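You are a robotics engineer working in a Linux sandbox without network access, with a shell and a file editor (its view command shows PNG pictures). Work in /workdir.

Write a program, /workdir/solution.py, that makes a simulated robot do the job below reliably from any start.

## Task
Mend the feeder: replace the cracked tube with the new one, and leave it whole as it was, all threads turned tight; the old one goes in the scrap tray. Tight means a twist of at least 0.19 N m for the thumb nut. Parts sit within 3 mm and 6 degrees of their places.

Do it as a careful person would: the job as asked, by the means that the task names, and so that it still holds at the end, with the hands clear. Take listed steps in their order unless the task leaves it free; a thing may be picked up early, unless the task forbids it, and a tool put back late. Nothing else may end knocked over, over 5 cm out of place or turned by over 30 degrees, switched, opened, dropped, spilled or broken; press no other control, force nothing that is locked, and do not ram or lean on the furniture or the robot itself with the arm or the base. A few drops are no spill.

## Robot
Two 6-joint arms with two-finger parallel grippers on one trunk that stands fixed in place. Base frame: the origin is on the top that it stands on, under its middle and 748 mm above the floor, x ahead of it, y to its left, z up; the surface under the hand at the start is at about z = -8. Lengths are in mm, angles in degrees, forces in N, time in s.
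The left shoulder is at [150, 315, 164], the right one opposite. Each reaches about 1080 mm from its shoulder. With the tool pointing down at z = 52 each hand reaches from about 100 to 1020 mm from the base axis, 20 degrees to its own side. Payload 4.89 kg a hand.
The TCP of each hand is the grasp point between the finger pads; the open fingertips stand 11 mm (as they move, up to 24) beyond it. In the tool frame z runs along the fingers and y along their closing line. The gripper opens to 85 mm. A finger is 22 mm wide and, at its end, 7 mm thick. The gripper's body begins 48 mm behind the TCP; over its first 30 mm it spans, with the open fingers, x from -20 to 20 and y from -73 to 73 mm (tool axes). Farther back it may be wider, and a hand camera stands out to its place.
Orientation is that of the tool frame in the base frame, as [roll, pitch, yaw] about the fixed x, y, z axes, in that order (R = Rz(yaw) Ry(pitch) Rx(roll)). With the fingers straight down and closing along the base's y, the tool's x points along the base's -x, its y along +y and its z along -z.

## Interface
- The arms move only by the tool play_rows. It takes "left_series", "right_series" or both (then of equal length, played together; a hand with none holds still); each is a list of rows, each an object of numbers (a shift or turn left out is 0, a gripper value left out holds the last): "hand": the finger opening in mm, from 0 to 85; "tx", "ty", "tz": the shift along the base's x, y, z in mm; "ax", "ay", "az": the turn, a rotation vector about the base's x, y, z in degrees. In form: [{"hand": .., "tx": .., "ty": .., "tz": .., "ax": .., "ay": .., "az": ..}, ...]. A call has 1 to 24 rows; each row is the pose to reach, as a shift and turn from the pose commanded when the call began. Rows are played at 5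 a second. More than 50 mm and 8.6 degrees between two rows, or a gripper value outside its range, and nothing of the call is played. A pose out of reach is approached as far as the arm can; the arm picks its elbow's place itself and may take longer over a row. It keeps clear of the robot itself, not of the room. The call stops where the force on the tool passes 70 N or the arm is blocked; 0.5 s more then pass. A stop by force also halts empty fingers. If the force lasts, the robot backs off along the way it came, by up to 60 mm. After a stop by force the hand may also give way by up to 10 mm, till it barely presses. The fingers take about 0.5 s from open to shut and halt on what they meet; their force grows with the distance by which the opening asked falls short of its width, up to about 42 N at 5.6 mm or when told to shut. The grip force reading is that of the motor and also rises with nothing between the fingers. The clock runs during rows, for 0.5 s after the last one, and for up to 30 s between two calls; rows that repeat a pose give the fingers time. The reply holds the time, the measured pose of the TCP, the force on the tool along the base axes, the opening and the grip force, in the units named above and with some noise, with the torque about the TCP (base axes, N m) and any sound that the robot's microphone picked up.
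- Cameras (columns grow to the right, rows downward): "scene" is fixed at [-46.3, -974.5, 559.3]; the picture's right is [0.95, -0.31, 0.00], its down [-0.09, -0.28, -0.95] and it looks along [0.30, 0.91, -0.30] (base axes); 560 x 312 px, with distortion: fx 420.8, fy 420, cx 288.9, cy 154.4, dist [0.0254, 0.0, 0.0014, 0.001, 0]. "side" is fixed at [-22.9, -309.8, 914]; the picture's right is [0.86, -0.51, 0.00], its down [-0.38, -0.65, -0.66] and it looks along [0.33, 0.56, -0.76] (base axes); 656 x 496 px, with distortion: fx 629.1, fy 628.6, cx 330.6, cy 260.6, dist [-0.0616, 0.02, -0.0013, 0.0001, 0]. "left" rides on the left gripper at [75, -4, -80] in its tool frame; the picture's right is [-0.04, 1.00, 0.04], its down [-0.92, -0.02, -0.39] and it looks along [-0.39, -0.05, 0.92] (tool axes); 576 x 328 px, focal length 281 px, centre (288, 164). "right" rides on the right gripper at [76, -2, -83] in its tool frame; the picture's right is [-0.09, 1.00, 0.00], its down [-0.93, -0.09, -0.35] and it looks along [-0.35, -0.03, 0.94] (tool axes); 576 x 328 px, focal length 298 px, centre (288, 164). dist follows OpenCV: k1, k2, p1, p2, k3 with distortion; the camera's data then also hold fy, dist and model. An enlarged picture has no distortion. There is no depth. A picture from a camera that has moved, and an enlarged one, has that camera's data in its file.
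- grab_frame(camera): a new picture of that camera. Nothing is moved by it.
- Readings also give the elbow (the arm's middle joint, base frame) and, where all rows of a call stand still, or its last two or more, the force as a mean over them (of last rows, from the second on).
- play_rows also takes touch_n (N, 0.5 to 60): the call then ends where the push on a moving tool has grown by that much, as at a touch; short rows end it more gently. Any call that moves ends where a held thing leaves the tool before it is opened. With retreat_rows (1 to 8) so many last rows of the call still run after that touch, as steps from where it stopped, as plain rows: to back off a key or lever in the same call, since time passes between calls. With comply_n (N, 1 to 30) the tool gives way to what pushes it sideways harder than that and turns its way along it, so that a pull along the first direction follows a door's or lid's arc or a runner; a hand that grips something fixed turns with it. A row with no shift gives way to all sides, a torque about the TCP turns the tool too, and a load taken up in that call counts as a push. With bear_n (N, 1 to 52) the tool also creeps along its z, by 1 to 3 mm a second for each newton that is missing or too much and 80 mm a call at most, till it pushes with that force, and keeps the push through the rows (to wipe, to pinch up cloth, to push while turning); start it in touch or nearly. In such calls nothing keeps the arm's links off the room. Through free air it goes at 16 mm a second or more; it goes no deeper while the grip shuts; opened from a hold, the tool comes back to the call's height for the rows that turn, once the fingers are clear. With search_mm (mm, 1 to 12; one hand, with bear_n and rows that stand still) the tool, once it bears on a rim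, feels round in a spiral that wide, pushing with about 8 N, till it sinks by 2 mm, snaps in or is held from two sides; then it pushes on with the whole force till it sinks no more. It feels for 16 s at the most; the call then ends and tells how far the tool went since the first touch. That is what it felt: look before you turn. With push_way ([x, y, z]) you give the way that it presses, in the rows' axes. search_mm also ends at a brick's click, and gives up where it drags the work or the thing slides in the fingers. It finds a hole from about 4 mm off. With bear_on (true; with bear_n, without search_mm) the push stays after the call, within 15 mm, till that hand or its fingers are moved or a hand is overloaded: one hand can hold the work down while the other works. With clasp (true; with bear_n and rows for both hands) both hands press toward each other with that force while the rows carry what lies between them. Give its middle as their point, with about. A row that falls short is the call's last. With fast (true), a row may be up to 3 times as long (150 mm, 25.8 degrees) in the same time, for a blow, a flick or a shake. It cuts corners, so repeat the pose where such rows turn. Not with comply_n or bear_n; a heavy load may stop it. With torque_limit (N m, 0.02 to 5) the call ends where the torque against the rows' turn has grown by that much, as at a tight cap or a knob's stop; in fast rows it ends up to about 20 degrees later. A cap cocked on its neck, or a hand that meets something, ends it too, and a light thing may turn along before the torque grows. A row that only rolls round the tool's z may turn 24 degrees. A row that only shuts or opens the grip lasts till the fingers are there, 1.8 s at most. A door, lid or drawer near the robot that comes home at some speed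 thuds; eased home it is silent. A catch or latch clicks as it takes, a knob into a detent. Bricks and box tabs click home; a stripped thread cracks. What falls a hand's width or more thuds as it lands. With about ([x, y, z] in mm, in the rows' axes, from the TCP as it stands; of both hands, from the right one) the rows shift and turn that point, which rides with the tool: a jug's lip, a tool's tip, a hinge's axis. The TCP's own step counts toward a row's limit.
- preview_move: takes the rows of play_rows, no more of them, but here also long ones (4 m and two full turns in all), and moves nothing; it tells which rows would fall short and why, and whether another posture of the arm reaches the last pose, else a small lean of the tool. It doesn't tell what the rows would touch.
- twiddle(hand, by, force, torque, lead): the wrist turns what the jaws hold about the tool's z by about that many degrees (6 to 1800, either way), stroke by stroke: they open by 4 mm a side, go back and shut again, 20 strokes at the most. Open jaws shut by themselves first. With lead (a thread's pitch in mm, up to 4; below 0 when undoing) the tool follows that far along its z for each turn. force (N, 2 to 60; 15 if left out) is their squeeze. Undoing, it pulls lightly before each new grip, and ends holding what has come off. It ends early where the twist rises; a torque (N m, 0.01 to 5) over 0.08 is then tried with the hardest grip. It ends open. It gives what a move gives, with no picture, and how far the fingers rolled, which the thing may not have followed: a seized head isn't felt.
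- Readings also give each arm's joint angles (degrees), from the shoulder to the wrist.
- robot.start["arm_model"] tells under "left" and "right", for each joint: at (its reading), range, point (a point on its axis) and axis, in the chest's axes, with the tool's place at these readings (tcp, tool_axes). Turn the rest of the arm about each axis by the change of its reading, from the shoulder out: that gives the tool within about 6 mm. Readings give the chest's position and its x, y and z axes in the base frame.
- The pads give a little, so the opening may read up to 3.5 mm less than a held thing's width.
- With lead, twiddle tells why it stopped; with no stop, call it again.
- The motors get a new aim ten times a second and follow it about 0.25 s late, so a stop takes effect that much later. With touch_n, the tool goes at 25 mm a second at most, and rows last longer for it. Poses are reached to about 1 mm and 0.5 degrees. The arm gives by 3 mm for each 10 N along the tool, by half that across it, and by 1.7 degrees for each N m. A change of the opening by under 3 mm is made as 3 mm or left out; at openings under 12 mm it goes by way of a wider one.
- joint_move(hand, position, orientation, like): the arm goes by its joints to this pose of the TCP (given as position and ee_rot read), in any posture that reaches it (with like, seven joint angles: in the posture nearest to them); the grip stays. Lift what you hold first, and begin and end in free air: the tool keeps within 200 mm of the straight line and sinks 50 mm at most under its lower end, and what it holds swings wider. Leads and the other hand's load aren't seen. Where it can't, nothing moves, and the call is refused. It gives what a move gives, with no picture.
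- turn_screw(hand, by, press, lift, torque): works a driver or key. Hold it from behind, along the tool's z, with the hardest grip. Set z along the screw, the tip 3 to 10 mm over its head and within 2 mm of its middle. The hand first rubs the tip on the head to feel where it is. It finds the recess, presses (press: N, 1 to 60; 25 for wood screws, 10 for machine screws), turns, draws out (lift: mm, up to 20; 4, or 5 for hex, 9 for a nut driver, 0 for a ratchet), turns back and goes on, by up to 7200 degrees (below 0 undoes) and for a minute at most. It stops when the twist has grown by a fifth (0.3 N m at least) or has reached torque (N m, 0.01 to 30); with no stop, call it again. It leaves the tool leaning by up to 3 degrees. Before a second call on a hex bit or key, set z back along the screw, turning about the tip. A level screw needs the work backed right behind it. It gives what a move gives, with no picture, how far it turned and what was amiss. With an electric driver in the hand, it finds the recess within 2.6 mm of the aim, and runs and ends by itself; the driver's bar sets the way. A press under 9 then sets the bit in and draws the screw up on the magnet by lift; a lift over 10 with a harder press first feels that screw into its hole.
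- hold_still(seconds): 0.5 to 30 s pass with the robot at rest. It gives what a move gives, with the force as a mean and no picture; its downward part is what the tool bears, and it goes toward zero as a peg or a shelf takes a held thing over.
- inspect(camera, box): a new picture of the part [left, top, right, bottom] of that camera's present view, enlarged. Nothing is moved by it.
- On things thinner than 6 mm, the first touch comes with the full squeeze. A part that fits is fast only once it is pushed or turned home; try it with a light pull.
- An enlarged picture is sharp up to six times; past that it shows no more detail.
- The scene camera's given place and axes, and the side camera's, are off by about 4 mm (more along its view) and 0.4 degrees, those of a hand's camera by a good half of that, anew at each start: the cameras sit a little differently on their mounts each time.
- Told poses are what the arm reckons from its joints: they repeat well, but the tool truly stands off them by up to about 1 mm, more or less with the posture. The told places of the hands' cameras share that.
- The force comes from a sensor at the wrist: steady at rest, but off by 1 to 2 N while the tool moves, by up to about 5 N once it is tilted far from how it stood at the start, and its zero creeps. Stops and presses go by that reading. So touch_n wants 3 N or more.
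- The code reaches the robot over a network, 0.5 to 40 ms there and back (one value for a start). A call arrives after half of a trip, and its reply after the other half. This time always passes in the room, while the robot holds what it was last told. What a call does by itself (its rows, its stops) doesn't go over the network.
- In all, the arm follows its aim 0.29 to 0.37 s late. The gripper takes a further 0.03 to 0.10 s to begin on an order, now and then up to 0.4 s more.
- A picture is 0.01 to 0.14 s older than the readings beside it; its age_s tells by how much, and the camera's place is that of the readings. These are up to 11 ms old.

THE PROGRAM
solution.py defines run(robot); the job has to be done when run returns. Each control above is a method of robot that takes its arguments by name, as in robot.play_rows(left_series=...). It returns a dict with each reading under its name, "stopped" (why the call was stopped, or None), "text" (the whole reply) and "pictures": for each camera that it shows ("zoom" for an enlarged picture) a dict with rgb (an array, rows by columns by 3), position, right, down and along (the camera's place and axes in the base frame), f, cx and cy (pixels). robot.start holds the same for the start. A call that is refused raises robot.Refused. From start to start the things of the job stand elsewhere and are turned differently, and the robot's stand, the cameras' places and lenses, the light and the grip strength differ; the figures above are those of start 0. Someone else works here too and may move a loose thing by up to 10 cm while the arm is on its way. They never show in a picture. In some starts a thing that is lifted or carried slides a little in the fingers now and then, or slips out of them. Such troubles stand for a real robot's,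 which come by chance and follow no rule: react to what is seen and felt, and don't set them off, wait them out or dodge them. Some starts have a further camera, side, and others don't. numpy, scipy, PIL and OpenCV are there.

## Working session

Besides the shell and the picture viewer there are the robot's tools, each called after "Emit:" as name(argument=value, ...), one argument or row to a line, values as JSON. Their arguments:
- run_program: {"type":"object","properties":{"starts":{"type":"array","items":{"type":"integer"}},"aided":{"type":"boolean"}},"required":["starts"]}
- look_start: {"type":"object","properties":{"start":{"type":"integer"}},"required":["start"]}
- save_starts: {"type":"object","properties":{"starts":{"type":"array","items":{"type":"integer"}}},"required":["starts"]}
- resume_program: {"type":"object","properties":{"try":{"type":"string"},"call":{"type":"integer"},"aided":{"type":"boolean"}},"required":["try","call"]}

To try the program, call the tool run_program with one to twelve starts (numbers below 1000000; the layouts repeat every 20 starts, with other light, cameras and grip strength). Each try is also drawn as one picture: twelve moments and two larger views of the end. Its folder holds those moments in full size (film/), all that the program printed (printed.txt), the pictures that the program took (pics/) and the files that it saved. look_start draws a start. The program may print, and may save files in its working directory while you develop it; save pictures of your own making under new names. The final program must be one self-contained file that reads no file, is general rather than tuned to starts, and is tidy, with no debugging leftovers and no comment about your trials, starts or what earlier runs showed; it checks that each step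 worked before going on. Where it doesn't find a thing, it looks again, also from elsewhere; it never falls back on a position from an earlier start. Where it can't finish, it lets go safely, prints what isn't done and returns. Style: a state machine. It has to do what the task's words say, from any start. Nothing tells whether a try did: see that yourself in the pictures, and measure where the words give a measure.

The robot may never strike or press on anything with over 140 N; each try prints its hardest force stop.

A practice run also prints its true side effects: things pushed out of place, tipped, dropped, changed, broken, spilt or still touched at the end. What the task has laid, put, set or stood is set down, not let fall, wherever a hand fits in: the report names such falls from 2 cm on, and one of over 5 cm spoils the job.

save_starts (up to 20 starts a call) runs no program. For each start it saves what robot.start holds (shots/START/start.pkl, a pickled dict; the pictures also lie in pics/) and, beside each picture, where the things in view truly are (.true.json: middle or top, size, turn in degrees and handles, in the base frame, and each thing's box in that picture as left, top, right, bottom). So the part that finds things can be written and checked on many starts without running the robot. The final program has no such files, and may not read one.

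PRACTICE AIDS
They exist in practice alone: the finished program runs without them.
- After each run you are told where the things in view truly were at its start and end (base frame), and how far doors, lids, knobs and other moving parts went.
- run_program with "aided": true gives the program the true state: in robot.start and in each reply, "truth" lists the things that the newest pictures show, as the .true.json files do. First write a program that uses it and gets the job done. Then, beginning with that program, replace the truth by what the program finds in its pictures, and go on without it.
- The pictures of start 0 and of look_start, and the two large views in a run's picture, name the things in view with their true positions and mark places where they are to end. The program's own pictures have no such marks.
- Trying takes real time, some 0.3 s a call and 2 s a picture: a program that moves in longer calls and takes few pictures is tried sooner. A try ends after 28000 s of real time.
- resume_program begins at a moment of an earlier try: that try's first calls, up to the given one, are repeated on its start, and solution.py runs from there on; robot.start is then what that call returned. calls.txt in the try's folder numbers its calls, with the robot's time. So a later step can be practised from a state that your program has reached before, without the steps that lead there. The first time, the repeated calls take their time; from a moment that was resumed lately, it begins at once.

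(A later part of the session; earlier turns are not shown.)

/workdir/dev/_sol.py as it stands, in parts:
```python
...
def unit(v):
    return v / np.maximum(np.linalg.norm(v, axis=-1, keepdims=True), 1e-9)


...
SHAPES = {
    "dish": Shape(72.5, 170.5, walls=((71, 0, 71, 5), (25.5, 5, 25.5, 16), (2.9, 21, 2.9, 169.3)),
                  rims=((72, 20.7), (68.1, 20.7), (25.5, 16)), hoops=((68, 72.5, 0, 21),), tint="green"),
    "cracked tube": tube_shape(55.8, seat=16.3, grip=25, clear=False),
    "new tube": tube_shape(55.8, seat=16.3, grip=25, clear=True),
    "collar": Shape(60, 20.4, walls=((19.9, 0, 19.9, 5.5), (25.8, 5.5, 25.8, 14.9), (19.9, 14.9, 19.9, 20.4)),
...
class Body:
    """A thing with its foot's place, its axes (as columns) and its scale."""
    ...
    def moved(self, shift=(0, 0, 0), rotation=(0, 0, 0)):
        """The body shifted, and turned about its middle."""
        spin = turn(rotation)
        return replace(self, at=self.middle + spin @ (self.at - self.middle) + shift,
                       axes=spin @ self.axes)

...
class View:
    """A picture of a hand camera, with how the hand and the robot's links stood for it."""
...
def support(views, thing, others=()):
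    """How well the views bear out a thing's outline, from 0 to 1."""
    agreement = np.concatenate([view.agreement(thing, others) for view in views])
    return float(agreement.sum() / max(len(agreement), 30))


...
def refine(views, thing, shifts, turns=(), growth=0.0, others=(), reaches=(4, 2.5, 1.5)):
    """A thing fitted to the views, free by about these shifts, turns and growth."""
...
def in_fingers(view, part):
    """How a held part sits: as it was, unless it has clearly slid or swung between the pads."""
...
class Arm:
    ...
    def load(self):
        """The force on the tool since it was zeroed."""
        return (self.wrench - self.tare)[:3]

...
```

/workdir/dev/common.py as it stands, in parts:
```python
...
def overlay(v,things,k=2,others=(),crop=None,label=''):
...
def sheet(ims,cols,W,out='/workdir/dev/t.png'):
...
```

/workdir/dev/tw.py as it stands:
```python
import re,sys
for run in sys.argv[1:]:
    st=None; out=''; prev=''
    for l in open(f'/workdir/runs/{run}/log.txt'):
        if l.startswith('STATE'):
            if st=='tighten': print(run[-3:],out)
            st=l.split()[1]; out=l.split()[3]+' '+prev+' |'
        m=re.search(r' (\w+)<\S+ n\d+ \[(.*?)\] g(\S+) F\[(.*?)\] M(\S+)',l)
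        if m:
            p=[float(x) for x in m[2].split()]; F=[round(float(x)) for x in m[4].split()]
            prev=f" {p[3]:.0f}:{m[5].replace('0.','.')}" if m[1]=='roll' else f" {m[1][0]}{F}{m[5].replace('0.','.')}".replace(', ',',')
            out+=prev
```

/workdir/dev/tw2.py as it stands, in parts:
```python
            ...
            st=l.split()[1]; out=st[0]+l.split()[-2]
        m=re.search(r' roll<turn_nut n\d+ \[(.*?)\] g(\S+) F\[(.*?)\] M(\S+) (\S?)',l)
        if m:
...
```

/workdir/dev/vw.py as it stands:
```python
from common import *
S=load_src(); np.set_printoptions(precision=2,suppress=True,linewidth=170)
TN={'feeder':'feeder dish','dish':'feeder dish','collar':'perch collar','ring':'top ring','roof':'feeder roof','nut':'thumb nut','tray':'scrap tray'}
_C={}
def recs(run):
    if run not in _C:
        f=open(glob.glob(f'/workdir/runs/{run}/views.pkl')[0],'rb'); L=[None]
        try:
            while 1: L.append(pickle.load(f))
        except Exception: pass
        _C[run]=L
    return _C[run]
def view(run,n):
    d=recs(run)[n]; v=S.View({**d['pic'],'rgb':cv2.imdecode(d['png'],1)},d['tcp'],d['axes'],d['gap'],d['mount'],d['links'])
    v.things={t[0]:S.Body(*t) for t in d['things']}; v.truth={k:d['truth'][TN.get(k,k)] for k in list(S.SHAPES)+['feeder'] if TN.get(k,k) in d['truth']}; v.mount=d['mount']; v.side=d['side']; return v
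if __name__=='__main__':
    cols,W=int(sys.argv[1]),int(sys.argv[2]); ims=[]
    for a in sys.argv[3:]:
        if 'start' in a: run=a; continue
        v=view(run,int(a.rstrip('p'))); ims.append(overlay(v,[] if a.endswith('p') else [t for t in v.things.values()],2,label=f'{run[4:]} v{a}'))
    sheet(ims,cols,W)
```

View /workdir/dev/t.png

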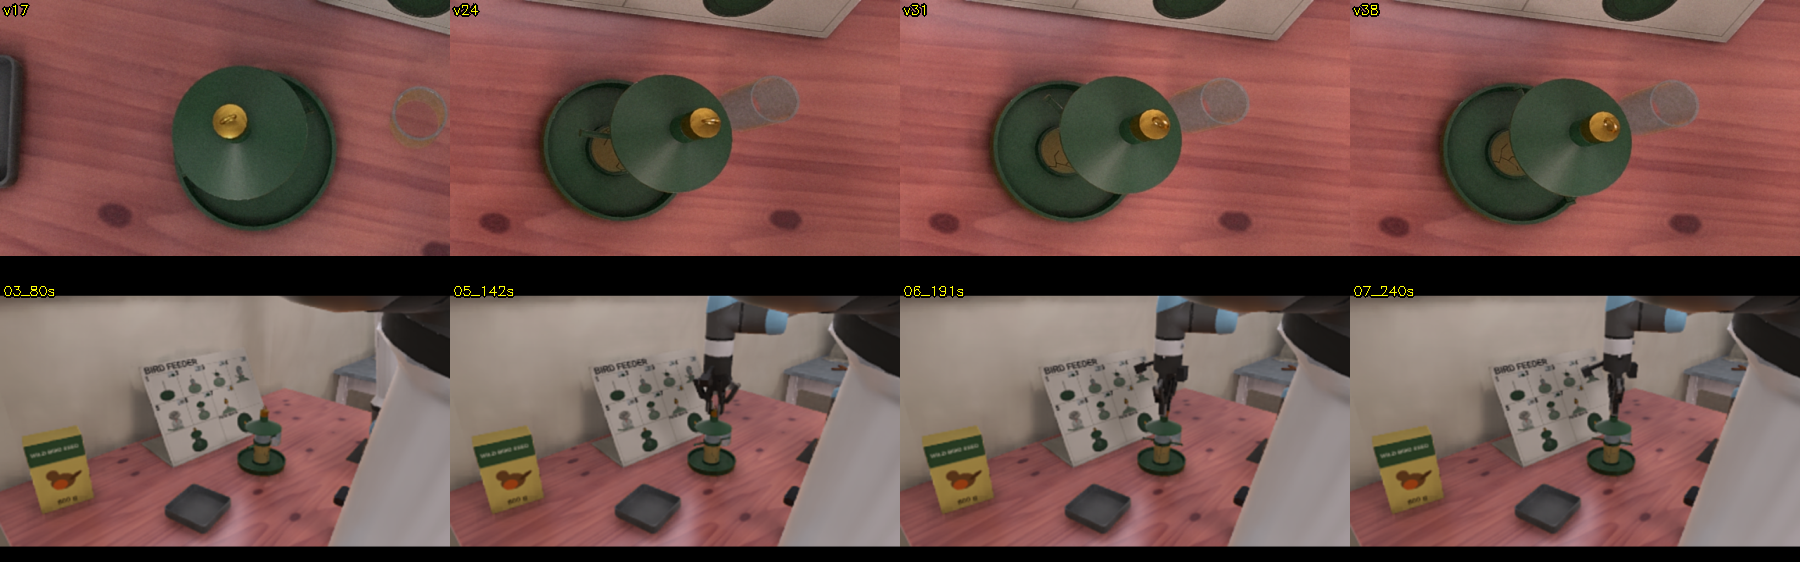

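```bash
cd /workdir/dev; python3 tw.py 015_start{58,59,60,61,62,64,65,66,67} | sed -E 's/ -?[0-9]+:/ /g' | cut -c1-260; for s in 58 59 60 61 62 64 65 66 67; do echo -n "$s: "; awk '/STATE unscrew/{f=1} /threaded/{if(f) exit} f&&/roll/{print}' ../runs/015_start$s/log.txt | sed -E 's/.*F\[.* (\S+) *\] M(\S+).*/\2(\1)/' | tr '\n' ' '; echo; done
```

```text
t58 #691  .14 | .16 -.14 .19 .04 -.06 -.04 .12 .01 .08 .16 -.01 .27 .19 .13 .08 .02 -.02 .02
t59 #428  .12 | .14 .16 .19 .22 .23 .25 .27 .25 .29 .35 .38
t60 #560  .09 | .11 .14 .15 .17 .19 .22 .23 .25 .21 .34 .31 .34 .32 .27
t61 #418  .24 | .26 .24 .18 .28 .27 .21 .25
t62 #463  .19 | .18 .22 .24 .27 .27 .30 .33 .20 .39
t64 #399  .18 | .23 .25 .24 .28 .32 .31 .36
t65 #422  .09 | .11 .14 .16 .20 .22 .24 .27 .28 .31 .33 .34 .31
t66 #427  .09 | .17 .18 .22 .20 .21 .21 .33 .40
t67 #398  .19 | .21 .23 .25 -.02 .08 .30 .07 .33 .08
58: -0.27(5.4) -0.22(5.7) -0.10(5.6) -0.08(5.4) -0.04(5.1) -0.04(5.8) -0.03(5.4) 
59: -0.13(3.) -0.10(3.) -0.04(3.2) -0.02(3.1) -0.03(3.) 
60: -0.14(5.4) -0.11(5.4) -0.04(5.4) -0.02(5.4) -0.02(5.5) 
61: -0.11(5.5) -0.10(5.6) -0.04(5.4) -0.02(5.6) -0.02(5.9) 
62: -0.20(5.8) -0.16(5.7) -0.05(5.5) -0.04(5.6) -0.02(5.4) 
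64: -0.27(6.3) -0.23(6.) -0.12(5.8) -0.08(6.3) -0.03(6.1) -0.04(6.2) -0.03(6.5) 
65: -0.13(5.6) -0.11(5.4) -0.05(4.6) -0.01(4.6) -0.03(5.2) 
66: -0.22(5.7) -0.18(5.1) -0.06(5.4) -0.04(5.) -0.06(5.1) 
67: -0.13(5.5) -0.12(5.3) -0.03(5.5) -0.03(5.5) -0.03(5.3) 
```

```bash
cd /workdir/dev && for s in 60 61 62 65; do echo == $s; grep -B6 -A12 "!! pick" ../runs/015_start$s/log.txt | sed 's/  */ /g; s/\[ /[/g; s/ \]/]/g' | cut -c1-130 | head -$([ $s = 62 ] && echo 12 || echo 10) | tail -n +3; done
```

```text
== 60
 r#214 t365 l travel<pick n3 [43.4 210.5 97.1 30.3 45.3] g68.9 F[0.5 -1.2 0.1] M0.15 
 sight v40 0.83 short tube mid [109.9 249.1 11.4] lean 0.0 yaw 25 moved [-0.6 -0.7 0.] 
 r#216 t370 l feel<pick n20 [103.6 245.4 26.8 30.2 45.2] g68.9 F[0.8 -1.5 -0.2] M0.18 
 r#217 t371 l set_gap<grip n2 [103.6 245.4 26.8 30.2 45.2] g38.8 F[0.1 0. 0.2] M0.01 
 !! pick Trouble('the fingers did not close on the short tube')
STATE recover short tube #217 t371
 r#218 t373 l set_gap<free_hand n2 [103.6 245.4 26.7 30.2 45.2] g68.9 F[-0.1 -0.1 0.2] M0.01 
 r#219 t375 l free_hand<recover n7 [42.4 209.3 97. 30.1 45.2] g68.9 F[-0.2 0.2 0.6] M-0.04 
== 61
 r#184 t324 l travel<pick n10 [182.2 -203.3 86.8 -163.4 45.] g74.2 F[0.1 0.3 0.2] M0.04 
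 sight v34 0.87 collar mid [110.7 -225.3 1.8] lean 0.0 yaw -126 moved [1.1 0.4 0.] 
 r#186 t329 l feel<pick n20 [117.1 -224.5 16.6 -166.4 45.] g74.2 F[0.7 -0.3 0.2] M-0.05 
 r#187 t331 l set_gap<grip n2 [117.1 -224.5 16.5 -166.4 45.] g44.5 F[-0.4 0.1 0.1] M0.01 
 !! pick Trouble('the fingers did not close on the collar')
STATE recover collar #187 t331
 r#188 t332 l set_gap<free_hand n2 [117.2 -224.5 16.5 -166.4 45.] g74.2 F[0. 0.3 0.] M0.02 
 r#189 t334 l free_hand<recover n7 [185.9 -207.7 86.8 -166.3 45.] g74.2 F[-1.1 0.4 -0.2] M0.07 
== 62
 r#196 t355 l travel<pick n6 [286.9 -152.4 92.7 -181.8 45.1] g74.4 F[0.3 0.2 0.3] M0.03 
 sight v35 0.85 collar mid [211.4 -149.6 8.] lean 0.0 yaw -12 moved [1.2 0.2 0.] 
 r#198 t360 l feel<pick n20 [218.1 -149.8 23.2 -182.2 45.1] g74.4 F[0.6 0. 0.3] M-0.02 
 r#199 t362 l set_gap<grip n2 [218.1 -149.7 23.2 -182.2 45.1] g44.4 F[-0.1 0.1 0.] M0.01 
 !! pick Trouble('the fingers did not close on the collar')
STATE recover collar #199 t362
 r#200 t363 l set_gap<free_hand n2 [218.1 -149.7 23.1 -182.2 45.1] g74.4 F[-0.1 0.2 0.3] M0.03 
 r#201 t365 l free_hand<recover n7 [288.3 -152.2 92.8 -182.2 45.1] g74.4 F[-0.7 -0.2 -0.1] M-0.02 
STATE review collar #201 t365
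 r#202 t370 l travel<withdraw n20 [305. 142.4 537.2 -42. -3.4] g85.2 F[-0.3 1.5 0.3] M0.13 
== 65
 r#194 t321 r travel<pick n5 [383.2 47. 95.2 -70. 45.] g73.6 F[-0.3 0.4 0.] M-0.01 
 sight v39 0.79 short tube mid [409.5 -24.7 12.1] lean 0.0 yaw -18 moved [-0.1 0.6 0.] 
 r#196 t326 r feel<pick n20 [407.1 -18.3 26.5 -69.9 45.] g73.6 F[-0.2 1.1 0.7] M-0.05 
 r#197 t327 r set_gap<grip n2 [407.1 -18.2 26.5 -69.9 45.] g43.6 F[0.2 0. 0.] M-0.01 
 !! pick Trouble('the fingers did not close on the short tube')
STATE recover short tube #197 t327
 r#198 t328 r set_gap<free_hand n2 [407.1 -18.2 26.4 -69.9 45.] g73.6 F[0.1 0.1 -0.2] M-0.02 
 r#199 t330 r free_hand<recover n7 [382.2 47.8 96.4 -69.8 44.9] g73.6 F[0. -0.6 -0.9] M0.01 
```

```bash
cd /workdir/dev && for s in 60 61 62 65 59 66; do echo == $s; awk '/!! pick/{f=1} f&&/STATE lift/{exit} f' ../runs/015_start$s/log.txt | grep -E "found|STATE choose|sight.*(collar|tube)" | sed 's/  */ /g; s/\[ /[/g; s/ \]/]/g; s/ lean 0.0//' | grep -v "cracked" | cut -c1-110 ; done
```

```text
== 60
 sight v48 0.17 short tube mid [97.7 237.8 11.4] yaw 25 moved [-12.2 -11.3 0.] 
 sight v49 0.13 short tube mid [107.9 261.4 11.4] yaw 25 moved [-1.9 12.3 0.] 
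 found short tube mid [26.6 227.2 11.4] yaw -0 1.009 
STATE choose short tube #235 t381
STATE choose short tube #238 t388
 sight v56 0.82 collar mid [208.5 158.7 69.] yaw 67 moved [0. 0.8 0.] 
== 61
 sight v41 0.82 short tube mid [160.1 175.2 11.3] yaw -78 moved [-0.4 0. 0.] 
 sight v42 0.14 collar mid [98.2 -237.4 1.8] yaw -169 moved [-12.4 -12.1 0.] 
 sight v43 0.13 collar mid [104.8 -217.2 1.8] yaw -144 moved [-5.9 8.1 0.] 
 found collar mid [41.5 -280.8 1.5] yaw 54 1.008 
STATE choose collar #212 t343
 sight v56 0.82 collar mid [39.7 -282.6 1.5] yaw 54 moved [-1.8 -1.8 0.] 
== 62
 sight v42 0.84 short tube mid [309.9 -25.5 17.4] yaw -66 moved [0.2 -0.6 0.] 
 sight v43 0.15 collar mid [201.1 -147.8 8.] yaw 12 moved [-10.3 1.8 0.] 
 sight v44 0.21 collar mid [207.3 -150.9 8.] yaw -90 moved [-4.1 -1.3 0.] 
 found collar mid [146. -194. 7.7] yaw -13 1.008 
STATE choose collar #218 t374
 sight v51 0.84 collar mid [146.4 -194.2 7.7] yaw -13 moved [0.4 -0.2 0.] 
== 65
 sight v46 0.07 short tube mid [414.1 -35.6 12.1] yaw -18 moved [4.6 -10.9 0.] 
 sight v47 0.21 short tube mid [397.3 -16.6 12.1] yaw -18 moved [-12.2 8.1 0.] 
 found short tube mid [393.7 60.8 12.1] yaw -3 1.109 
STATE choose short tube #214 t336
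STATE choose short tube #225 t354
 sight v59 0.74 short tube mid [394.6 59.8 12.5] yaw -3 moved [1. -1. 0.] 
== 59
 sight v34 0.16 new tube mid [359. -337.9 23.2] yaw 0 moved [7.4 5. 0.] 
 sight v35 0.22 new tube mid [351.7 -355.1 23.2] yaw 0 moved [0. -12.1 0.] 
 sight v39 0.78 short tube mid [385.9 -99.1 14.5] yaw -83 moved [0.1 0.4 0.] 
 sight v40 0.88 collar mid [261.2 -274.3 4.7] yaw -82 moved [0.7 1. 0.] 
 found new tube mid [397.6 -349.2 23.2] yaw 0 1.042 
STATE choose new tube #203 t314
 sight v53 0.78 new tube mid [401.5 -354.3 23.2] yaw 0 moved [3.9 -5. 0.] 
== 66
 sight v37 0.84 short tube mid [185.2 124.5 21.1] yaw 89 moved [0.3 -0.2 0.] 
 sight v38 0.86 collar mid [359.9 -200.3 10.3] yaw 87 moved [-0.9 0. 0.] 
 found new tube mid [241.7 -152.1 30.6] yaw -2 1.149 
STATE choose new tube #197 t303
 sight v45 0.74 new tube mid [240.7 -151.9 30.6] yaw -2 moved [-1. 0.2 0.] 
```

```bash
cd /workdir/dev && grep -E "collar|feeder mid" ../runs/015_start62/log.txt | sed 's/  */ /g; s/\[ /[/g; s/ \]/]/g; s/ lean 0.0//; s/array//g' | cut -c1-125 | head -42
```

```text
 found feeder mid [185.6 72. 93.2] yaw 0 1.011 
 plan left collar (([187.5, 64. , 90.1, 84. , 45.]), ([260. , -150. , -2.3]), 84)
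STATE pick collar #139 t244
 sight v23 0.77 collar mid [187.6 71.9 75.1] yaw -11 moved [-0.6 1.3 0.] 
STATE choose collar #141 t245
 plan left collar (([194.2, 71.8, 90.1, -181.4, 45.]), ([210. , -150. , -2.3]), -181)
STATE pick collar #141 t245
 sight v24 0.83 collar mid [187. 71. 75.1] yaw -12 moved [-0.6 -1. 0.] 
STATE lift collar #147 t263
STATE put_aside collar #149 t267
 gauge v25 collar mid [210. -150.7 78.5] lean 0.1 yaw -12 change(tool) [-0.4 0.6 -0.3] 
STATE choose collar #156 t279
 sight v29 0.84 feeder mid [188.5 70.4 83.6] yaw -12 moved [0.5 -1.2 0.] 
 sight v31 0.85 feeder mid [186.6 70.6 83.6] yaw -12 moved [-1.9 0.2 0.] 
 sight v33 0.68 feeder mid [188.5 70.7 83.6] yaw -12 moved [-0.1 0.3 0.] 
 plan left collar (([216.9, -150. , 22.9, -181.5, 45.]), ([188.5, 70.7, 64.8]), -182)
STATE aim collar #193 t352
 sight v34 0.63 feeder mid [188.3 70.7 83.6] yaw -12 moved [-0.2 0. 0.] 
STATE pick collar #195 t353
 sight v35 0.85 collar mid [211.4 -149.6 8.] yaw -12 moved [1.2 0.2 0.] 
 !! pick Trouble('the fingers did not close on the collar')
STATE recover collar #199 t362
STATE review collar #201 t365
 sight v36 0.85 feeder mid [188.2 70. 83.6] yaw -12 moved [-0.1 -0.7 0.] 
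 sight v37 0.86 feeder mid [185.4 72.8 83.6] yaw -12 moved [-2.9 2.1 0.] 
 sight v43 0.15 collar mid [201.1 -147.8 8.] yaw 12 moved [-10.3 1.8 0.] 
 sight v44 0.21 collar mid [207.3 -150.9 8.] yaw -90 moved [-4.1 -1.3 0.] 
 found collar mid [146. -194. 7.7] yaw -13 1.008 
STATE choose collar #218 t374
 plan left collar (([152.7, -194.3, 22.6, -183. , 45.]), ([188.3, 70.7, 64.8]), -182)
STATE aim collar #219 t382
 sight v50 0.64 feeder mid [188.9 70.4 83.6] yaw -12 moved [0.6 -0.3 0.] 
STATE pick collar #222 t389
 sight v51 0.84 collar mid [146.4 -194.2 7.7] yaw -13 moved [0.4 -0.2 0.] 
STATE lift collar #226 t398
STATE mount collar #228 t400
 sight v52 0.74 feeder mid [187.8 70.7 83.6] yaw -12 moved [-1.1 0.3 0.] 
 gauge v53 collar mid [188.7 69. 198.5] lean 0.2 yaw -11 change(tool) [-0.2 0.9 -0.2] 
STATE leave_mounted collar #235 t416
 sight v54 0.69 feeder mid [188.5 70.6 83.6] yaw -12 moved [-0.4 0.2 0.] 
 onrod v54 0.84 collar mid [187.7 71. 74.8] lean 0.4 yaw -12 
STATE choose collar #238 t419
```

```bash
cd /workdir/dev; grep -E "register" ../runs/015_start62/log.txt | cut -c1-150; awk '/STATE unscrew/{f=1} /STATE lift/{if(f) exit} f' ../runs/015_start62/log.txt | grep -E "roll<turn|grip n" | grep -v "<regrip" | sed 's/  */ /g; s/\[ /[/g; s/ \]/]/g; s/roll<turn_nut//; s/set_gap<//' | cut -c1-100 | head -14; for s in 58 59 60 61 62 64 65 66 67; do echo $s $(grep -m1 "sight.*nut mid" ../runs/015_start$s/log.txt | grep -o "yaw [-0-9]*") $(grep -m1 "sight.*collar mid" ../runs/015_start$s/log.txt | grep -o "yaw [-0-9]*"); done
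```

```text
  register [(1, 0.82), (2, 0.76)] [185.6  72.   -1.7] 1.011 [[-0.22, 0.31, -0.74, -0.19, -0.08, 0.0], [0.31, -0.31, 0.43, 0.06, 0.02, 0.03]] 
  register [(10, 0.82), (11, 0.82), (12, 0.68), (13, 0.7), (14, 0.85)] [188.6  70.5  -2.3] 1.008 [[-1.04, -2.43, 0.79, 0.05, -0.08, 0.32]] 
 r#32 t51 l  n3 [188.7 70.5 186.3 -201.2 0.] g24.0 F[-0.5 2. 5.8] M-0.20 
 r#33 t52 l  n1 [188.7 70.5 186.3 -198. 0.] g24.0 F[-0.5 1.6 5.7] M-0.16 
 r#34 t53 l  n3 [188.7 70.6 186.3 -185.8 -0.] g24.0 F[-0.3 2. 5.5] M-0.05 
 r#35 t54 l  n1 [188.7 70.6 186.3 -182.8 0.] g24.0 F[-0.6 1.8 5.6] M-0.04 
 r#36 t58 l  n13 [188.3 70.4 187.1 115.2 0.] g24.0 F[0. 2.2 5.4] M-0.02 
 r#44 t70 l grip n2 [187.9 70.6 186.7 -212.8 0.] g24.0 F[0.2 0.1 -0.1] M0.03 
 r#45 t73 l  n14 [188.1 70.9 187.6 115. 0.] g24.0 F[-0.2 -0.5 -0.1] M-0.02 
 r#51 t84 l grip n2 [188.4 70.3 187.8 -212.6 0.] g24.0 F[0.4 0.3 0.1] M-0.02 
 r#52 t87 l  n14 [188.2 70.6 188.5 115.2 0.1] g24.0 F[-0.3 0.5 0.4] M-0.03 
 r#58 t97 l grip n2 [187.5 71. 188.1 -212.6 -0.1] g24.0 F[-0.5 0. 0.2] M-0.01 
 r#59 t100 l  n14 [188.2 71. 189. 115. -0.1] g24.0 F[-1.1 -0.2 -0.3] M0.01 
 r#65 t112 l grip n2 [187.9 70.9 189.8 -212.6 -0.] g24.0 F[0.4 0.4 0.3] M-0.02 
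 r#66 t116 l  n14 [188. 71. 190.7 115.3 0.] g24.0 F[-0.8 -0.3 0.2] M0.00 
 r#72 t126 l grip n2 [188.3 70.6 190.5 -212.6 -0.1] g24.0 F[-0.4 -0.5 0.] M0.02 
58 yaw 80 yaw 80
59 yaw -82 yaw -82
60 yaw 70 yaw 70
61 yaw -78 yaw -77
62 yaw -66 yaw -11
64 yaw 82 yaw 83
65 yaw -18 yaw -17
66 yaw 88 yaw 88
67 yaw -90 yaw -90
```

```bash
cd /workdir/dev && grep -n -E "STATE|!!" ../runs/015_start58/log.txt | sed -n '28,60p' | cut -d: -f2 | sed 's/STATE //' | tr '\n' ';'; echo; awk '/STATE aim new/{f=1} f' ../runs/015_start58/log.txt | sed 's/  */ /g; s/\[ /[/g; s/ \]/]/g; s/ lean 0.0//; s/stopped in row/STOP/' | cut -c1-125 | head -46
```

```text
scrap cracked tube #155 t278;choose cracked tube #163 t290;aim new tube #163 t290;pick new tube #166 t293;lift new tube #170 t302;mount new tube #172 t304;  !! mount Trouble('the new tube does not go down to its seat');recover new tube #288 t407;lift new tube #288 t407;put_aside new tube #290 t412;review new tube #298 t425;choose new tube #310 t431;aim new tube #311 t435;pick new tube #313 t438;lift new tube #317 t446;mount new tube #319 t449;  !! mount Trouble('the new tube does not go down to its seat');recover new tube #435 t552;lift new tube #435 t552;put_aside new tube #437 t557;review new tube #445 t570;choose new tube #457 t576;aim new tube #458 t580;pick new tube #460 t583;lift new tube #464 t591;mount new tube #466 t594;leave_mounted new tube #473 t608;choose new tube #476 t610;aim collar #476 t610;pick collar #480 t620;lift collar #486 t632;mount collar #488 t634;leave_mounted collar #508 t660;
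STATE aim new tube #163 t290
 r#164 t291 l travel<aim n3 [285.8 298.7 232.8 90.1 44.8] g75.1 F[0.5 0.5 -0.3] M0.05 
 r#165 t293 l travel<aim n7 [190.7 79.4 132.7 69.5 45.2] g75.1 F[1. -0.5 0.4] M0.01 
 sight v28 0.77 feeder mid [217.1 150.5 90.4] yaw 80 moved [-0.2 -0.3 0.] 
STATE pick new tube #166 t293
 r#167 t295 l travel<pick n6 [197.2 -124.2 114.3 79.7 45.2] g75.1 F[0.4 -0.1 0.] M-0.01 
 sight v29 0.78 new tube mid [209.4 -51.8 25.6] yaw 0 moved [-1.3 -3.5 0.] 
 r#169 t300 l feel<pick n20 [208.3 -58.4 44.1 79.8 45.2] g75.1 F[0.3 -0.2 0.3] M-0.03 
 r#170 t302 l set_gap<grip n2 [208.3 -58.7 44.6 79.7 44.7] g53.6 F[0.4 0.2 0.5] M0.06 
STATE lift new tube #170 t302
 r#171 t303 l feel<lift n2 [208.1 -58.6 52.9 79.7 44.7] g53.6 F[-0.1 0.3 -0.8] M-0.02 
 r#172 t304 l lift<<module> n3 [208.5 -58.5 77.8 79.7 44.7] g53.6 F[0.1 -0.3 -0.8] M0.02 
STATE mount new tube #172 t304
 r#173 t307 l travel<carry_over n10 [214.8 144.7 295.5 69.5 44.7] g53.6 F[0.2 -0.7 -0.3] M0.02 
 r#174 t308 l travel<carry_over n2 [215. 144.3 255.3 69.6 44.6] g53.6 F[0.4 -0.6 0.1] M0.03 
 sight v30 0.76 feeder mid [218.6 154.7 90.4] yaw 80 moved [1.6 4.2 0.] 
 gauge v31 new tube mid [217.9 151.4 237.3] lean 5.4 yaw -10 change(tool) [-1.3 -0.3 -0.2] 
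 r#177 t313 l feel<mount n20 [214.7 144.8 156.2 69.7 41.5] g53.6 F[0.2 0. 0.1] M0.03 
 r#178 t317 l feel<mount n16 [215.1 145.1 76.3 69.9 39.3] g53.6 F[0.1 -0.1 0.] M0.03 
 r#179 t318 l feel<mount n7 [215.5 145.4 71.8 69.8 39.7] g53.6 F[0. 0.2 -0.4] M0.01 STOP 4 (left hand): the force 
 r#180 t319 l mount<<module> n1 [214.9 145.3 78.3 70. 39.] g53.6 F[0.1 0.1 -0.8] M0.03 
 gauge v32 new tube mid [217. 150.9 59.9] lean 0.3 yaw -10 change(tool) [-0.2 0.2 -0.1] 
 r#182 t320 l feel<mount n1 [215.2 144.3 75.9 69.9 39.] g53.6 F[0.1 0. -0.3] M0.02 
 r#183 t321 l feel<mount n7 [215.5 144.9 72.8 69.9 38.6] g53.6 F[0.2 0.2 -0.7] M0.03 STOP 3 (left hand): the force 
 r#184 t322 l mount<<module> n1 [214.7 144. 80.2 70. 38.6] g53.6 F[0. 0.1 -0.5] M0.01 
 gauge v33 new tube mid [216.2 149.6 61.6] lean 0.7 yaw -10 change(tool) [0.1 0.7 0.1] 
 r#186 t323 l feel<mount n1 [215.1 142.8 76.7 69.9 39.3] g53.6 F[0.3 0. -0.3] M0.03 
 r#187 t324 l feel<mount n7 [215.1 142.8 72.8 69.9 39.3] g53.6 F[-0.3 0.4 -0.4] M-0.02 STOP 4 (left hand): the force 
 r#188 t325 l mount<<module> n1 [214.7 142.2 79.7 69.9 39.3] g53.6 F[-0.2 0.1 -0.2] M-0.02 
 gauge v34 new tube mid [216.3 148.2 61.7] lean 0.3 yaw -10 change(tool) [-0.4 -0.1 -0.3] 
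 r#190 t326 l feel<mount n2 [215.3 145.3 75.6 69.8 39.5] g53.6 F[-0.2 0.2 -0.3] M-0.01 
 r#191 t328 l feel<mount n7 [215.5 144.8 66.6 69.9 39.5] g53.6 F[0. 0. 0.7] M0.01 STOP 5 (left hand): the force 
 r#192 t329 l mount<<module> n1 [215.6 145.1 74.1 69.8 39.1] g53.6 F[0.1 -0.2 -0.4] M0.02 
 gauge v35 new tube mid [216.9 151. 55.6] lean 0.1 yaw -10 change(tool) [0.4 0.3 0.3] 
 r#194 t330 l feel<mount n1 [216.9 144.3 73.8 69.8 39.1] g53.6 F[0.3 -0.1 0.] M0.04 
 r#195 t331 l feel<mount n6 [216.3 144.4 66.8 69.9 39.1] g53.6 F[-0.5 0.1 1.] M0.04 STOP 5 (left hand): the force 
 r#196 t332 l mount<<module> n1 [217. 145. 74.3 69.8 39.1] g53.6 F[0.5 0.3 -0.8] M0.03 
 gauge v36 new tube mid [218.5 150.8 55.7] lean 0.1 yaw -10 change(tool) [0.1 -0.2 0.1] 
 r#198 t333 l feel<mount n1 [214.7 145.3 74. 69.8 39.1] g53.6 F[0.3 -0.2 -0.6] M0.04 
 r#199 t334 l feel<mount n6 [215.5 145.3 66.8 69.8 39.1] g53.6 F[0.5 0.1 0.5] M0.04 STOP 5 (left hand): the force 
 r#200 t335 l mount<<module> n1 [215.4 145.5 74. 69.8 39.1] g53.6 F[0.3 -0.4 -0.5] M0.04 
 gauge v37 new tube mid [216.5 151.4 55.4] lean 0.1 yaw -10 change(tool) [-0.1 0.4 -0.] 
 r#202 t336 l feel<mount n1 [214.6 142.1 74. 69.8 39.1] g53.6 F[0. 0.4 -0.5] M-0.01 
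 r#203 t337 l feel<mount n6 [214.9 142.2 71.9 69.8 39.5] g53.6 F[0.1 0.6 0.3] M0.00 STOP 3 (left hand): the force 
 r#204 t338 l mount<<module> n1 [214.8 142.4 79.6 69.8 39.2] g53.6 F[0. 0. -0.3] M0.01 
 gauge v38 new tube mid [216.3 148.3 61.1] lean 0.2 yaw -10 change(tool) [-0.1 -0.2 -0.1] 
```

```bash
cd /workdir/dev && grep -E "gauge.*new tube" ../runs/015_start58/log.txt | awk '$0~/ 2[0-9][0-9]\.[0-9 ]\] lean/' | cut -c1-110; python3 vw.py 2 760 015_start58 31p 31 35p 35
```

```text
  gauge v31 new tube mid [217.9 151.4 237.3] lean 5.4 yaw -10 change(tool) [-1.3 -0.3 -0.2] 
  gauge v73 new tube mid [217.4 149.4 237.6] lean 5.0 yaw -10 change(tool) [-1.4 -0.1  0.6] 
  gauge v115 new tube mid [214.7 146.  236. ] lean 0.1 yaw -10 change(tool) [-0.2  0.4 -0.1] 
```

View /workdir/dev/t.png

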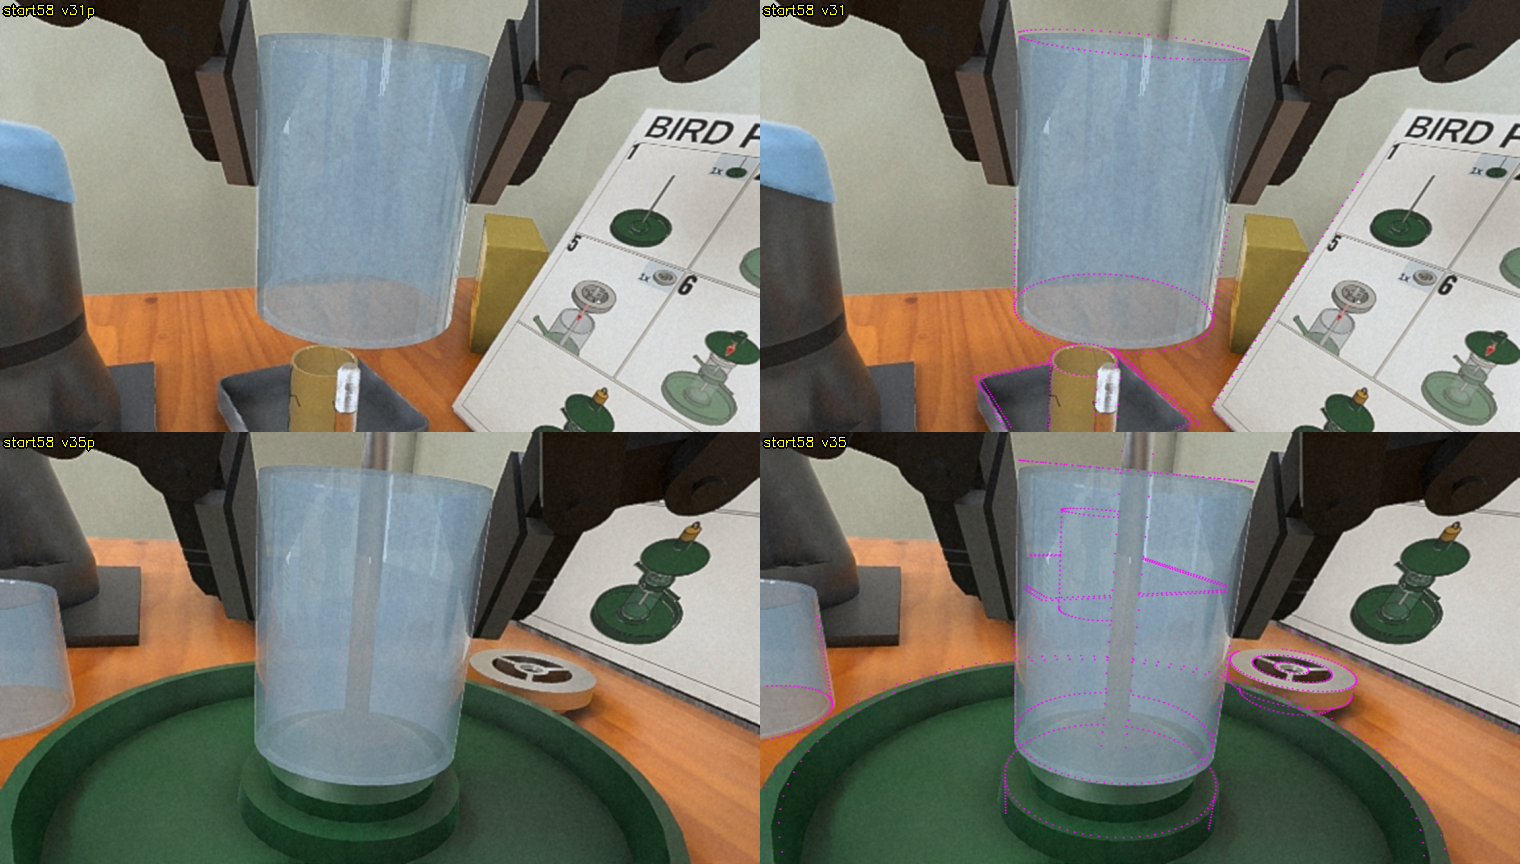

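```bash
cd /workdir/dev; cat > ga.py <<'E'
# collect first-gauge-after-pick views with the prior pose and truth
from vw import *
import re,vw as V
out=[]
for run in sorted(glob.glob('/workdir/runs/01[1235]_*')):
    r=run.split('/')[-1]; first=False; k=0
    for l in open(run+'/log.txt'):
        if l.startswith('STATE lift'): k=0
        m=re.match(r'  gauge v(\d+) ([a-z ]+) mid \[(.*?)\] lean (\S+)',l)
        if m:
            k+=1
            if k>2: continue
            d=dict(recs(r)[int(m[1])]); t=d['truth'].get(TN.get(m[2],m[2])); d['truth']=None
            out.append(dict(r=r,n=int(m[1]),k=k,name=m[2],d=d,t=t and (t['centre'],t['tilt']),mid=np.array(m[3].split(),float),lean=float(m[4])))
    V._C.clear()
pickle.dump(out,open('/tmp/gauges.pkl','wb'))
from collections import Counter
print(len(out),Counter(o['name'] for o in out))
for o in out:
    p=S.Body(*o['d']['things'][-1])
    if o['lean']>2.5 or o['t'] and o['t'][1]>2 or np.linalg.norm(p.middle-o['mid'])>3: print(o['r'],o['n'],o['k'],o['name'],'prior lean',round(p.lean,1),'lean',o['lean'],'true',o['t'] and o['t'][1],'shift',(o['mid']-p.middle).round(1))
E
python3 ga.py
```

```text
449 Counter({'collar': 80, 'nut': 79, 'ring': 69, 'roof': 68, 'short tube': 67, 'new tube': 56, 'cracked tube': 30})
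011_start40 78 1 nut prior lean 0.4 lean 11.1 true 11 shift [ 2.2  0.4 13.1]
011_start43 20 1 ring prior lean 0.4 lean 0.4 true 0 shift [ 0.2 -0.2 10.6]
011_start43 44 2 short tube prior lean 0.2 lean 5.7 true 0 shift [-0.9 -0.4  1.5]
011_start43 55 1 roof prior lean 0.1 lean 1.2 true 2 shift [ 2.  -3.9 -5. ]
011_start45 44 2 short tube prior lean 0.1 lean 1.0 true 0 shift [ 0.7 -3.2 -0.6]
011_start46 49 1 new tube prior lean 0.1 lean 0.1 true 6 shift [0.4 0.1 0. ]
011_start49 22 1 short tube prior lean 0.3 lean 0.4 true 1 shift [ 1.  -4.   0.5]
011_start49 56 1 short tube prior lean 0.1 lean 2.8 true 0 shift [ 1.2 -2.   1.3]
011_start49 57 2 short tube prior lean 0.1 lean 0.1 true 3 shift [ 0.   0.  -0.1]
011_start49 63 2 ring prior lean 0.3 lean 0.7 true 0 shift [ 0.3 -0.8  3.6]
013_start57 59 1 collar prior lean 0.3 lean 3.7 true 7 shift [ 0.1  0.8 -3.6]
015_start58 31 1 new tube prior lean 0.2 lean 5.4 true None shift [0.5 0.6 1. ]
015_start58 73 1 new tube prior lean 0.1 lean 5.0 true None shift [0.5 1.3 0.6]
015_start58 128 1 short tube prior lean 0.3 lean 2.6 true None shift [0.9 2.6 0.9]
015_start60 80 1 collar prior lean 0.3 lean 2.6 true None shift [ 0.2 -1.3  1.1]
015_start61 31 1 new tube prior lean 0.1 lean 2.6 true None shift [1.2 0.1 0.1]
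015_start64 39 1 new tube prior lean 0.0 lean 0.3 true None shift [-1.6 -2.8  0.6]
015_start65 31 1 new tube prior lean 0.1 lean 4.4 true None shift [-1.   1.1 -1. ]
```

```bash
cd /workdir/dev && cat > gb.py <<'E'
from vw import *
G=pickle.load(open('/tmp/gauges.pkl','rb'))
def mk(o):
    d=o['d']; return S.View({**d['pic'],'rgb':cv2.imdecode(d['png'],1)},d['tcp'],d['axes'],d['gap'],d['mount'],d['links']),S.Body(*d['things'][-1])
if __name__=='__main__':
    ims=[]
    for r,n in (('015_start58',31),('015_start65',31),('011_start43',44),('011_start46',49),('015_start61',31),('011_start49',56)):
        o=next(o for o in G if o['r']==r and o['n']==n); v,p=mk(o); across=v.tool[:,1]
        kept=S.refine([v],p,[across,S.unit(np.cross(across,p.middle-v.eye))],reaches=(6,4,2.5,1.5))
        ims.append(overlay(v,[kept],2,crop=20,label=f"{r[4:]} kept {S.support([v],kept):.2f} slid {S.support([v],S.in_fingers(v,p)):.2f}"))
    sheet(ims,3,520)
E
python3 gb.py
```

```text
(no output)
```

View /workdir/dev/t.png

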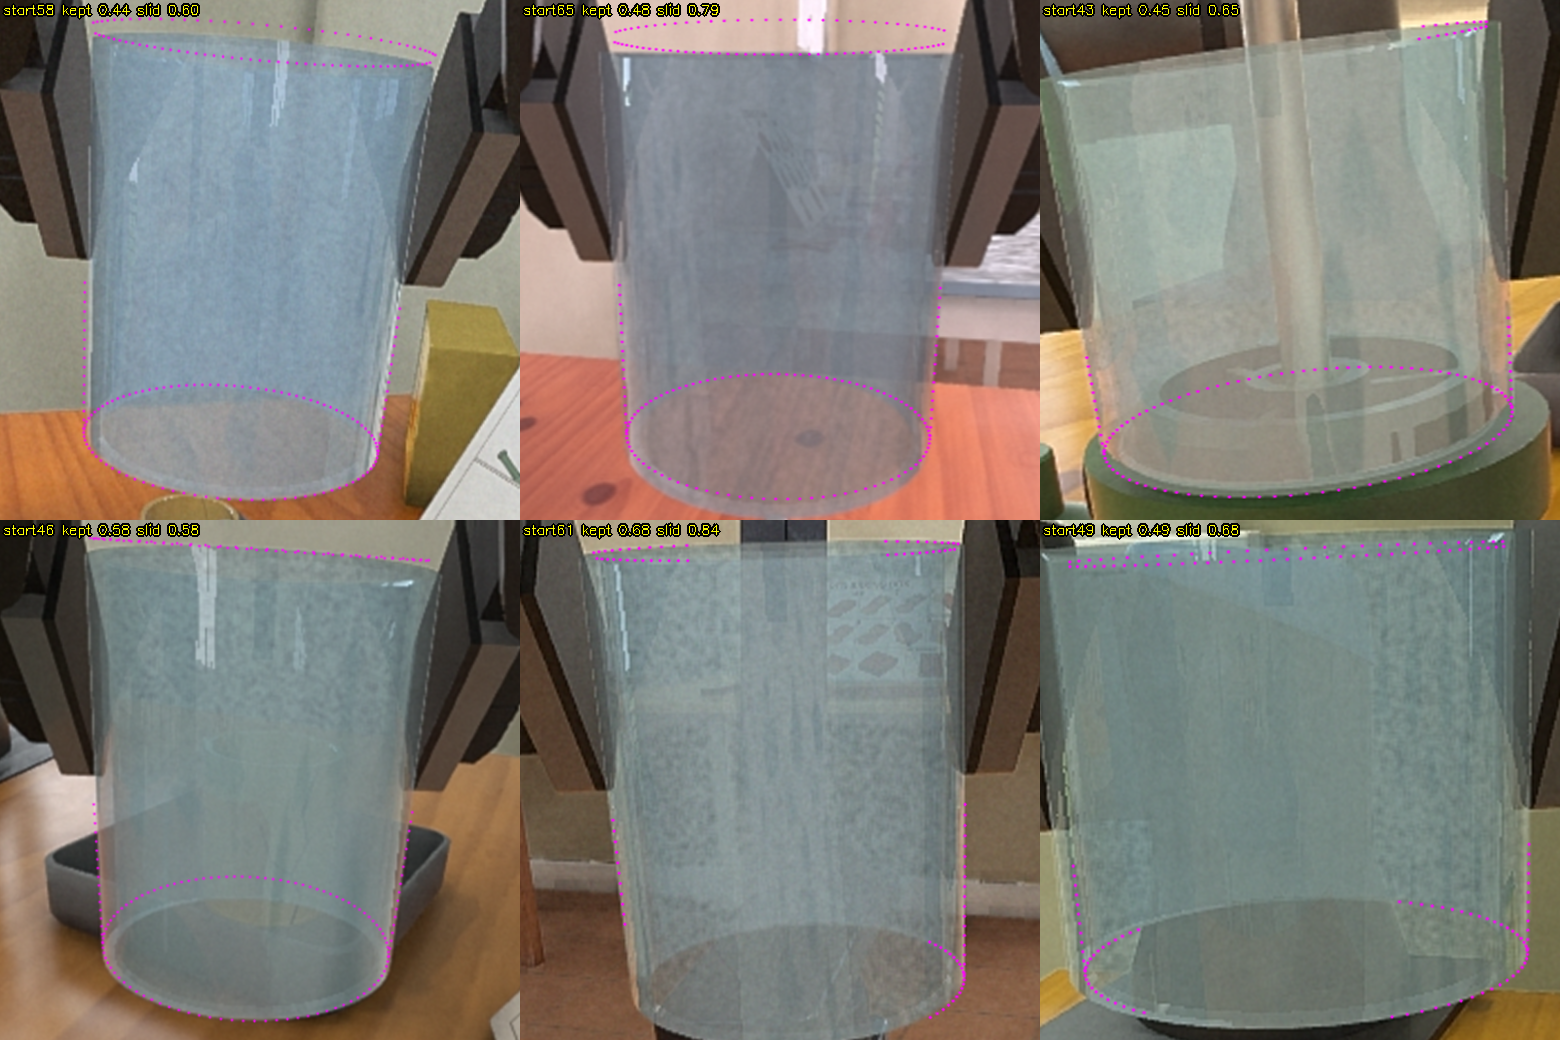

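```bash
cd /workdir/dev && cat > gc.py <<'E'
from gb import *
from dataclasses import replace
def mk2(o):
    v,p=mk(o); v.links=(); return v,p
base={n:S.SHAPES[n] for n in ('new tube','short tube')}
def shape(n,ro,ri,h): return replace(base[n],panes=((ro,0,ro,h),),rims=((ro,0),(ro,h))+(((ri,0),) if ri else ()))
class B(S.Body):
    pass
if __name__=='__main__':
  for n in base:
    R=[]
    for o in [o for o in G if o['name']==n and o['t'] and o['t'][1]==0 and o['k']==1][:24]:
        v,p=mk2(o); ac=v.tool[:,1]
        def model(x):
            S.SHAPES[n]=shape(n,23,x[4],x[5]); return [p.moved(x[:3],x[3]*ac)]
        best=None
        for ri in (20.2,20.6,21,21.4,21.8):
          for dh in (-1,-.5,0,.5):
            S.SHAPES[n]=shape(n,23,ri,base[n].height+dh)
            q=S.refine([v],p,2*S.AXES,[3*ac],reaches=(8,6,4,2.5,1.5)); s=S.support([v],q)
            if not best or s>best[0]: best=(s,ri,dh,np.degrees(np.cross(S.UP,q.axes[:,2])@ac),(q.middle-p.middle)@S.unit(p.middle-v.eye),(q.middle-p.middle)[2])
        R.append(best)
    R=np.array(R); print(n,'sup ri dh lean depth dz',np.median(R,0),R.std(0))
E
mv gc.py gcc.py; time python3 gcc.py
```

```text
new tube sup ri dh lean depth dz [ 0.72 21.8   0.5  -0.76 -1.22  0.07] [0.05 0.   0.2  0.61 1.02 0.5 ]
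short tube sup ri dh lean depth dz [ 0.68 21.8   0.5  -0.23  0.23 -0.14] [0.05 0.   0.32 0.65 1.6  0.46]
real	0m7.591s
user	0m7.615s
sys	0m0.165s
```

```bash
cd /workdir/dev && python3 - <<'E'
import sys; sys.argv=['x']
from gcc import *
import itertools
for n in base:
    R=[]
    for o in [o for o in G if o['name']==n and o['t'] and o['t'][1]==0 and o['k']==1][:24]:
        v,p=mk2(o); ac=v.tool[:,1]; best=None
        for ro,w,dh in itertools.product((23,23.3,23.6),(1.2,1.5,1.8,2.1),(0,.5,1,1.5,2)):
            S.SHAPES[n]=shape(n,ro,ro-w,base[n].height+dh)
            q=S.refine([v],p,2*S.AXES,[3*ac],reaches=(8,6,4,2.5,1.5)); s=S.support([v],q)
            R.append((ro,w,dh,s,np.degrees(np.cross(S.UP,q.axes[:,2])@ac),(q.middle-p.middle)@S.unit(p.middle-v.eye),(q.at-p.at)[2]))
    R=np.array(R).reshape(-1,60,7); M=np.median(R,0); M[:,3]=R[:,:,3].mean(0)
    print(n,'ro w dh sup lean depth dz')
    for ro in (23,23.3,23.6):
        k=np.where(M[:,0]==ro)[0]
        for i in k[np.argsort(-M[k,3])][:2]: print(M[i],R[:,i,4:].std(0))
E
```

```text
new tube ro w dh sup lean depth dz
[23.    1.2   0.5   0.71 -0.76 -1.2  -0.02] [0.63 1.05 0.49]
[23.    1.2   1.    0.7  -0.78 -0.15 -0.5 ] [0.65 1.1  0.56]
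[23.3   1.2   1.    0.7  -0.74  0.11 -0.5 ] [0.63 1.07 0.47]
[23.3   1.2   0.5   0.69 -0.68 -0.31 -0.13] [0.69 1.07 0.43]
[23.6   1.2   1.5   0.69 -0.66  1.42 -0.93] [0.72 1.12 0.48]
[23.6   1.2   1.    0.68 -0.53  1.02 -0.65] [0.76 1.04 0.45]
short tube ro w dh sup lean depth dz
[23.    1.2   0.5   0.67 -0.37  0.7  -0.31] [0.78 1.58 0.45]
[23.    1.2   0.    0.67 -0.06 -0.22  0.1 ] [0.44 1.44 0.36]
[23.3   1.2   0.5   0.67 -0.13  1.17 -0.35] [0.74 1.65 0.44]
[23.3   1.2   1.    0.67 -0.34  1.46 -0.72] [0.73 1.59 0.51]
[23.6   1.2   1.    0.66 -0.14  2.59 -0.77] [0.69 1.66 0.48]
[23.6   1.2   0.5   0.65  0.01  1.56 -0.4 ] [0.48 1.34 0.38]
```

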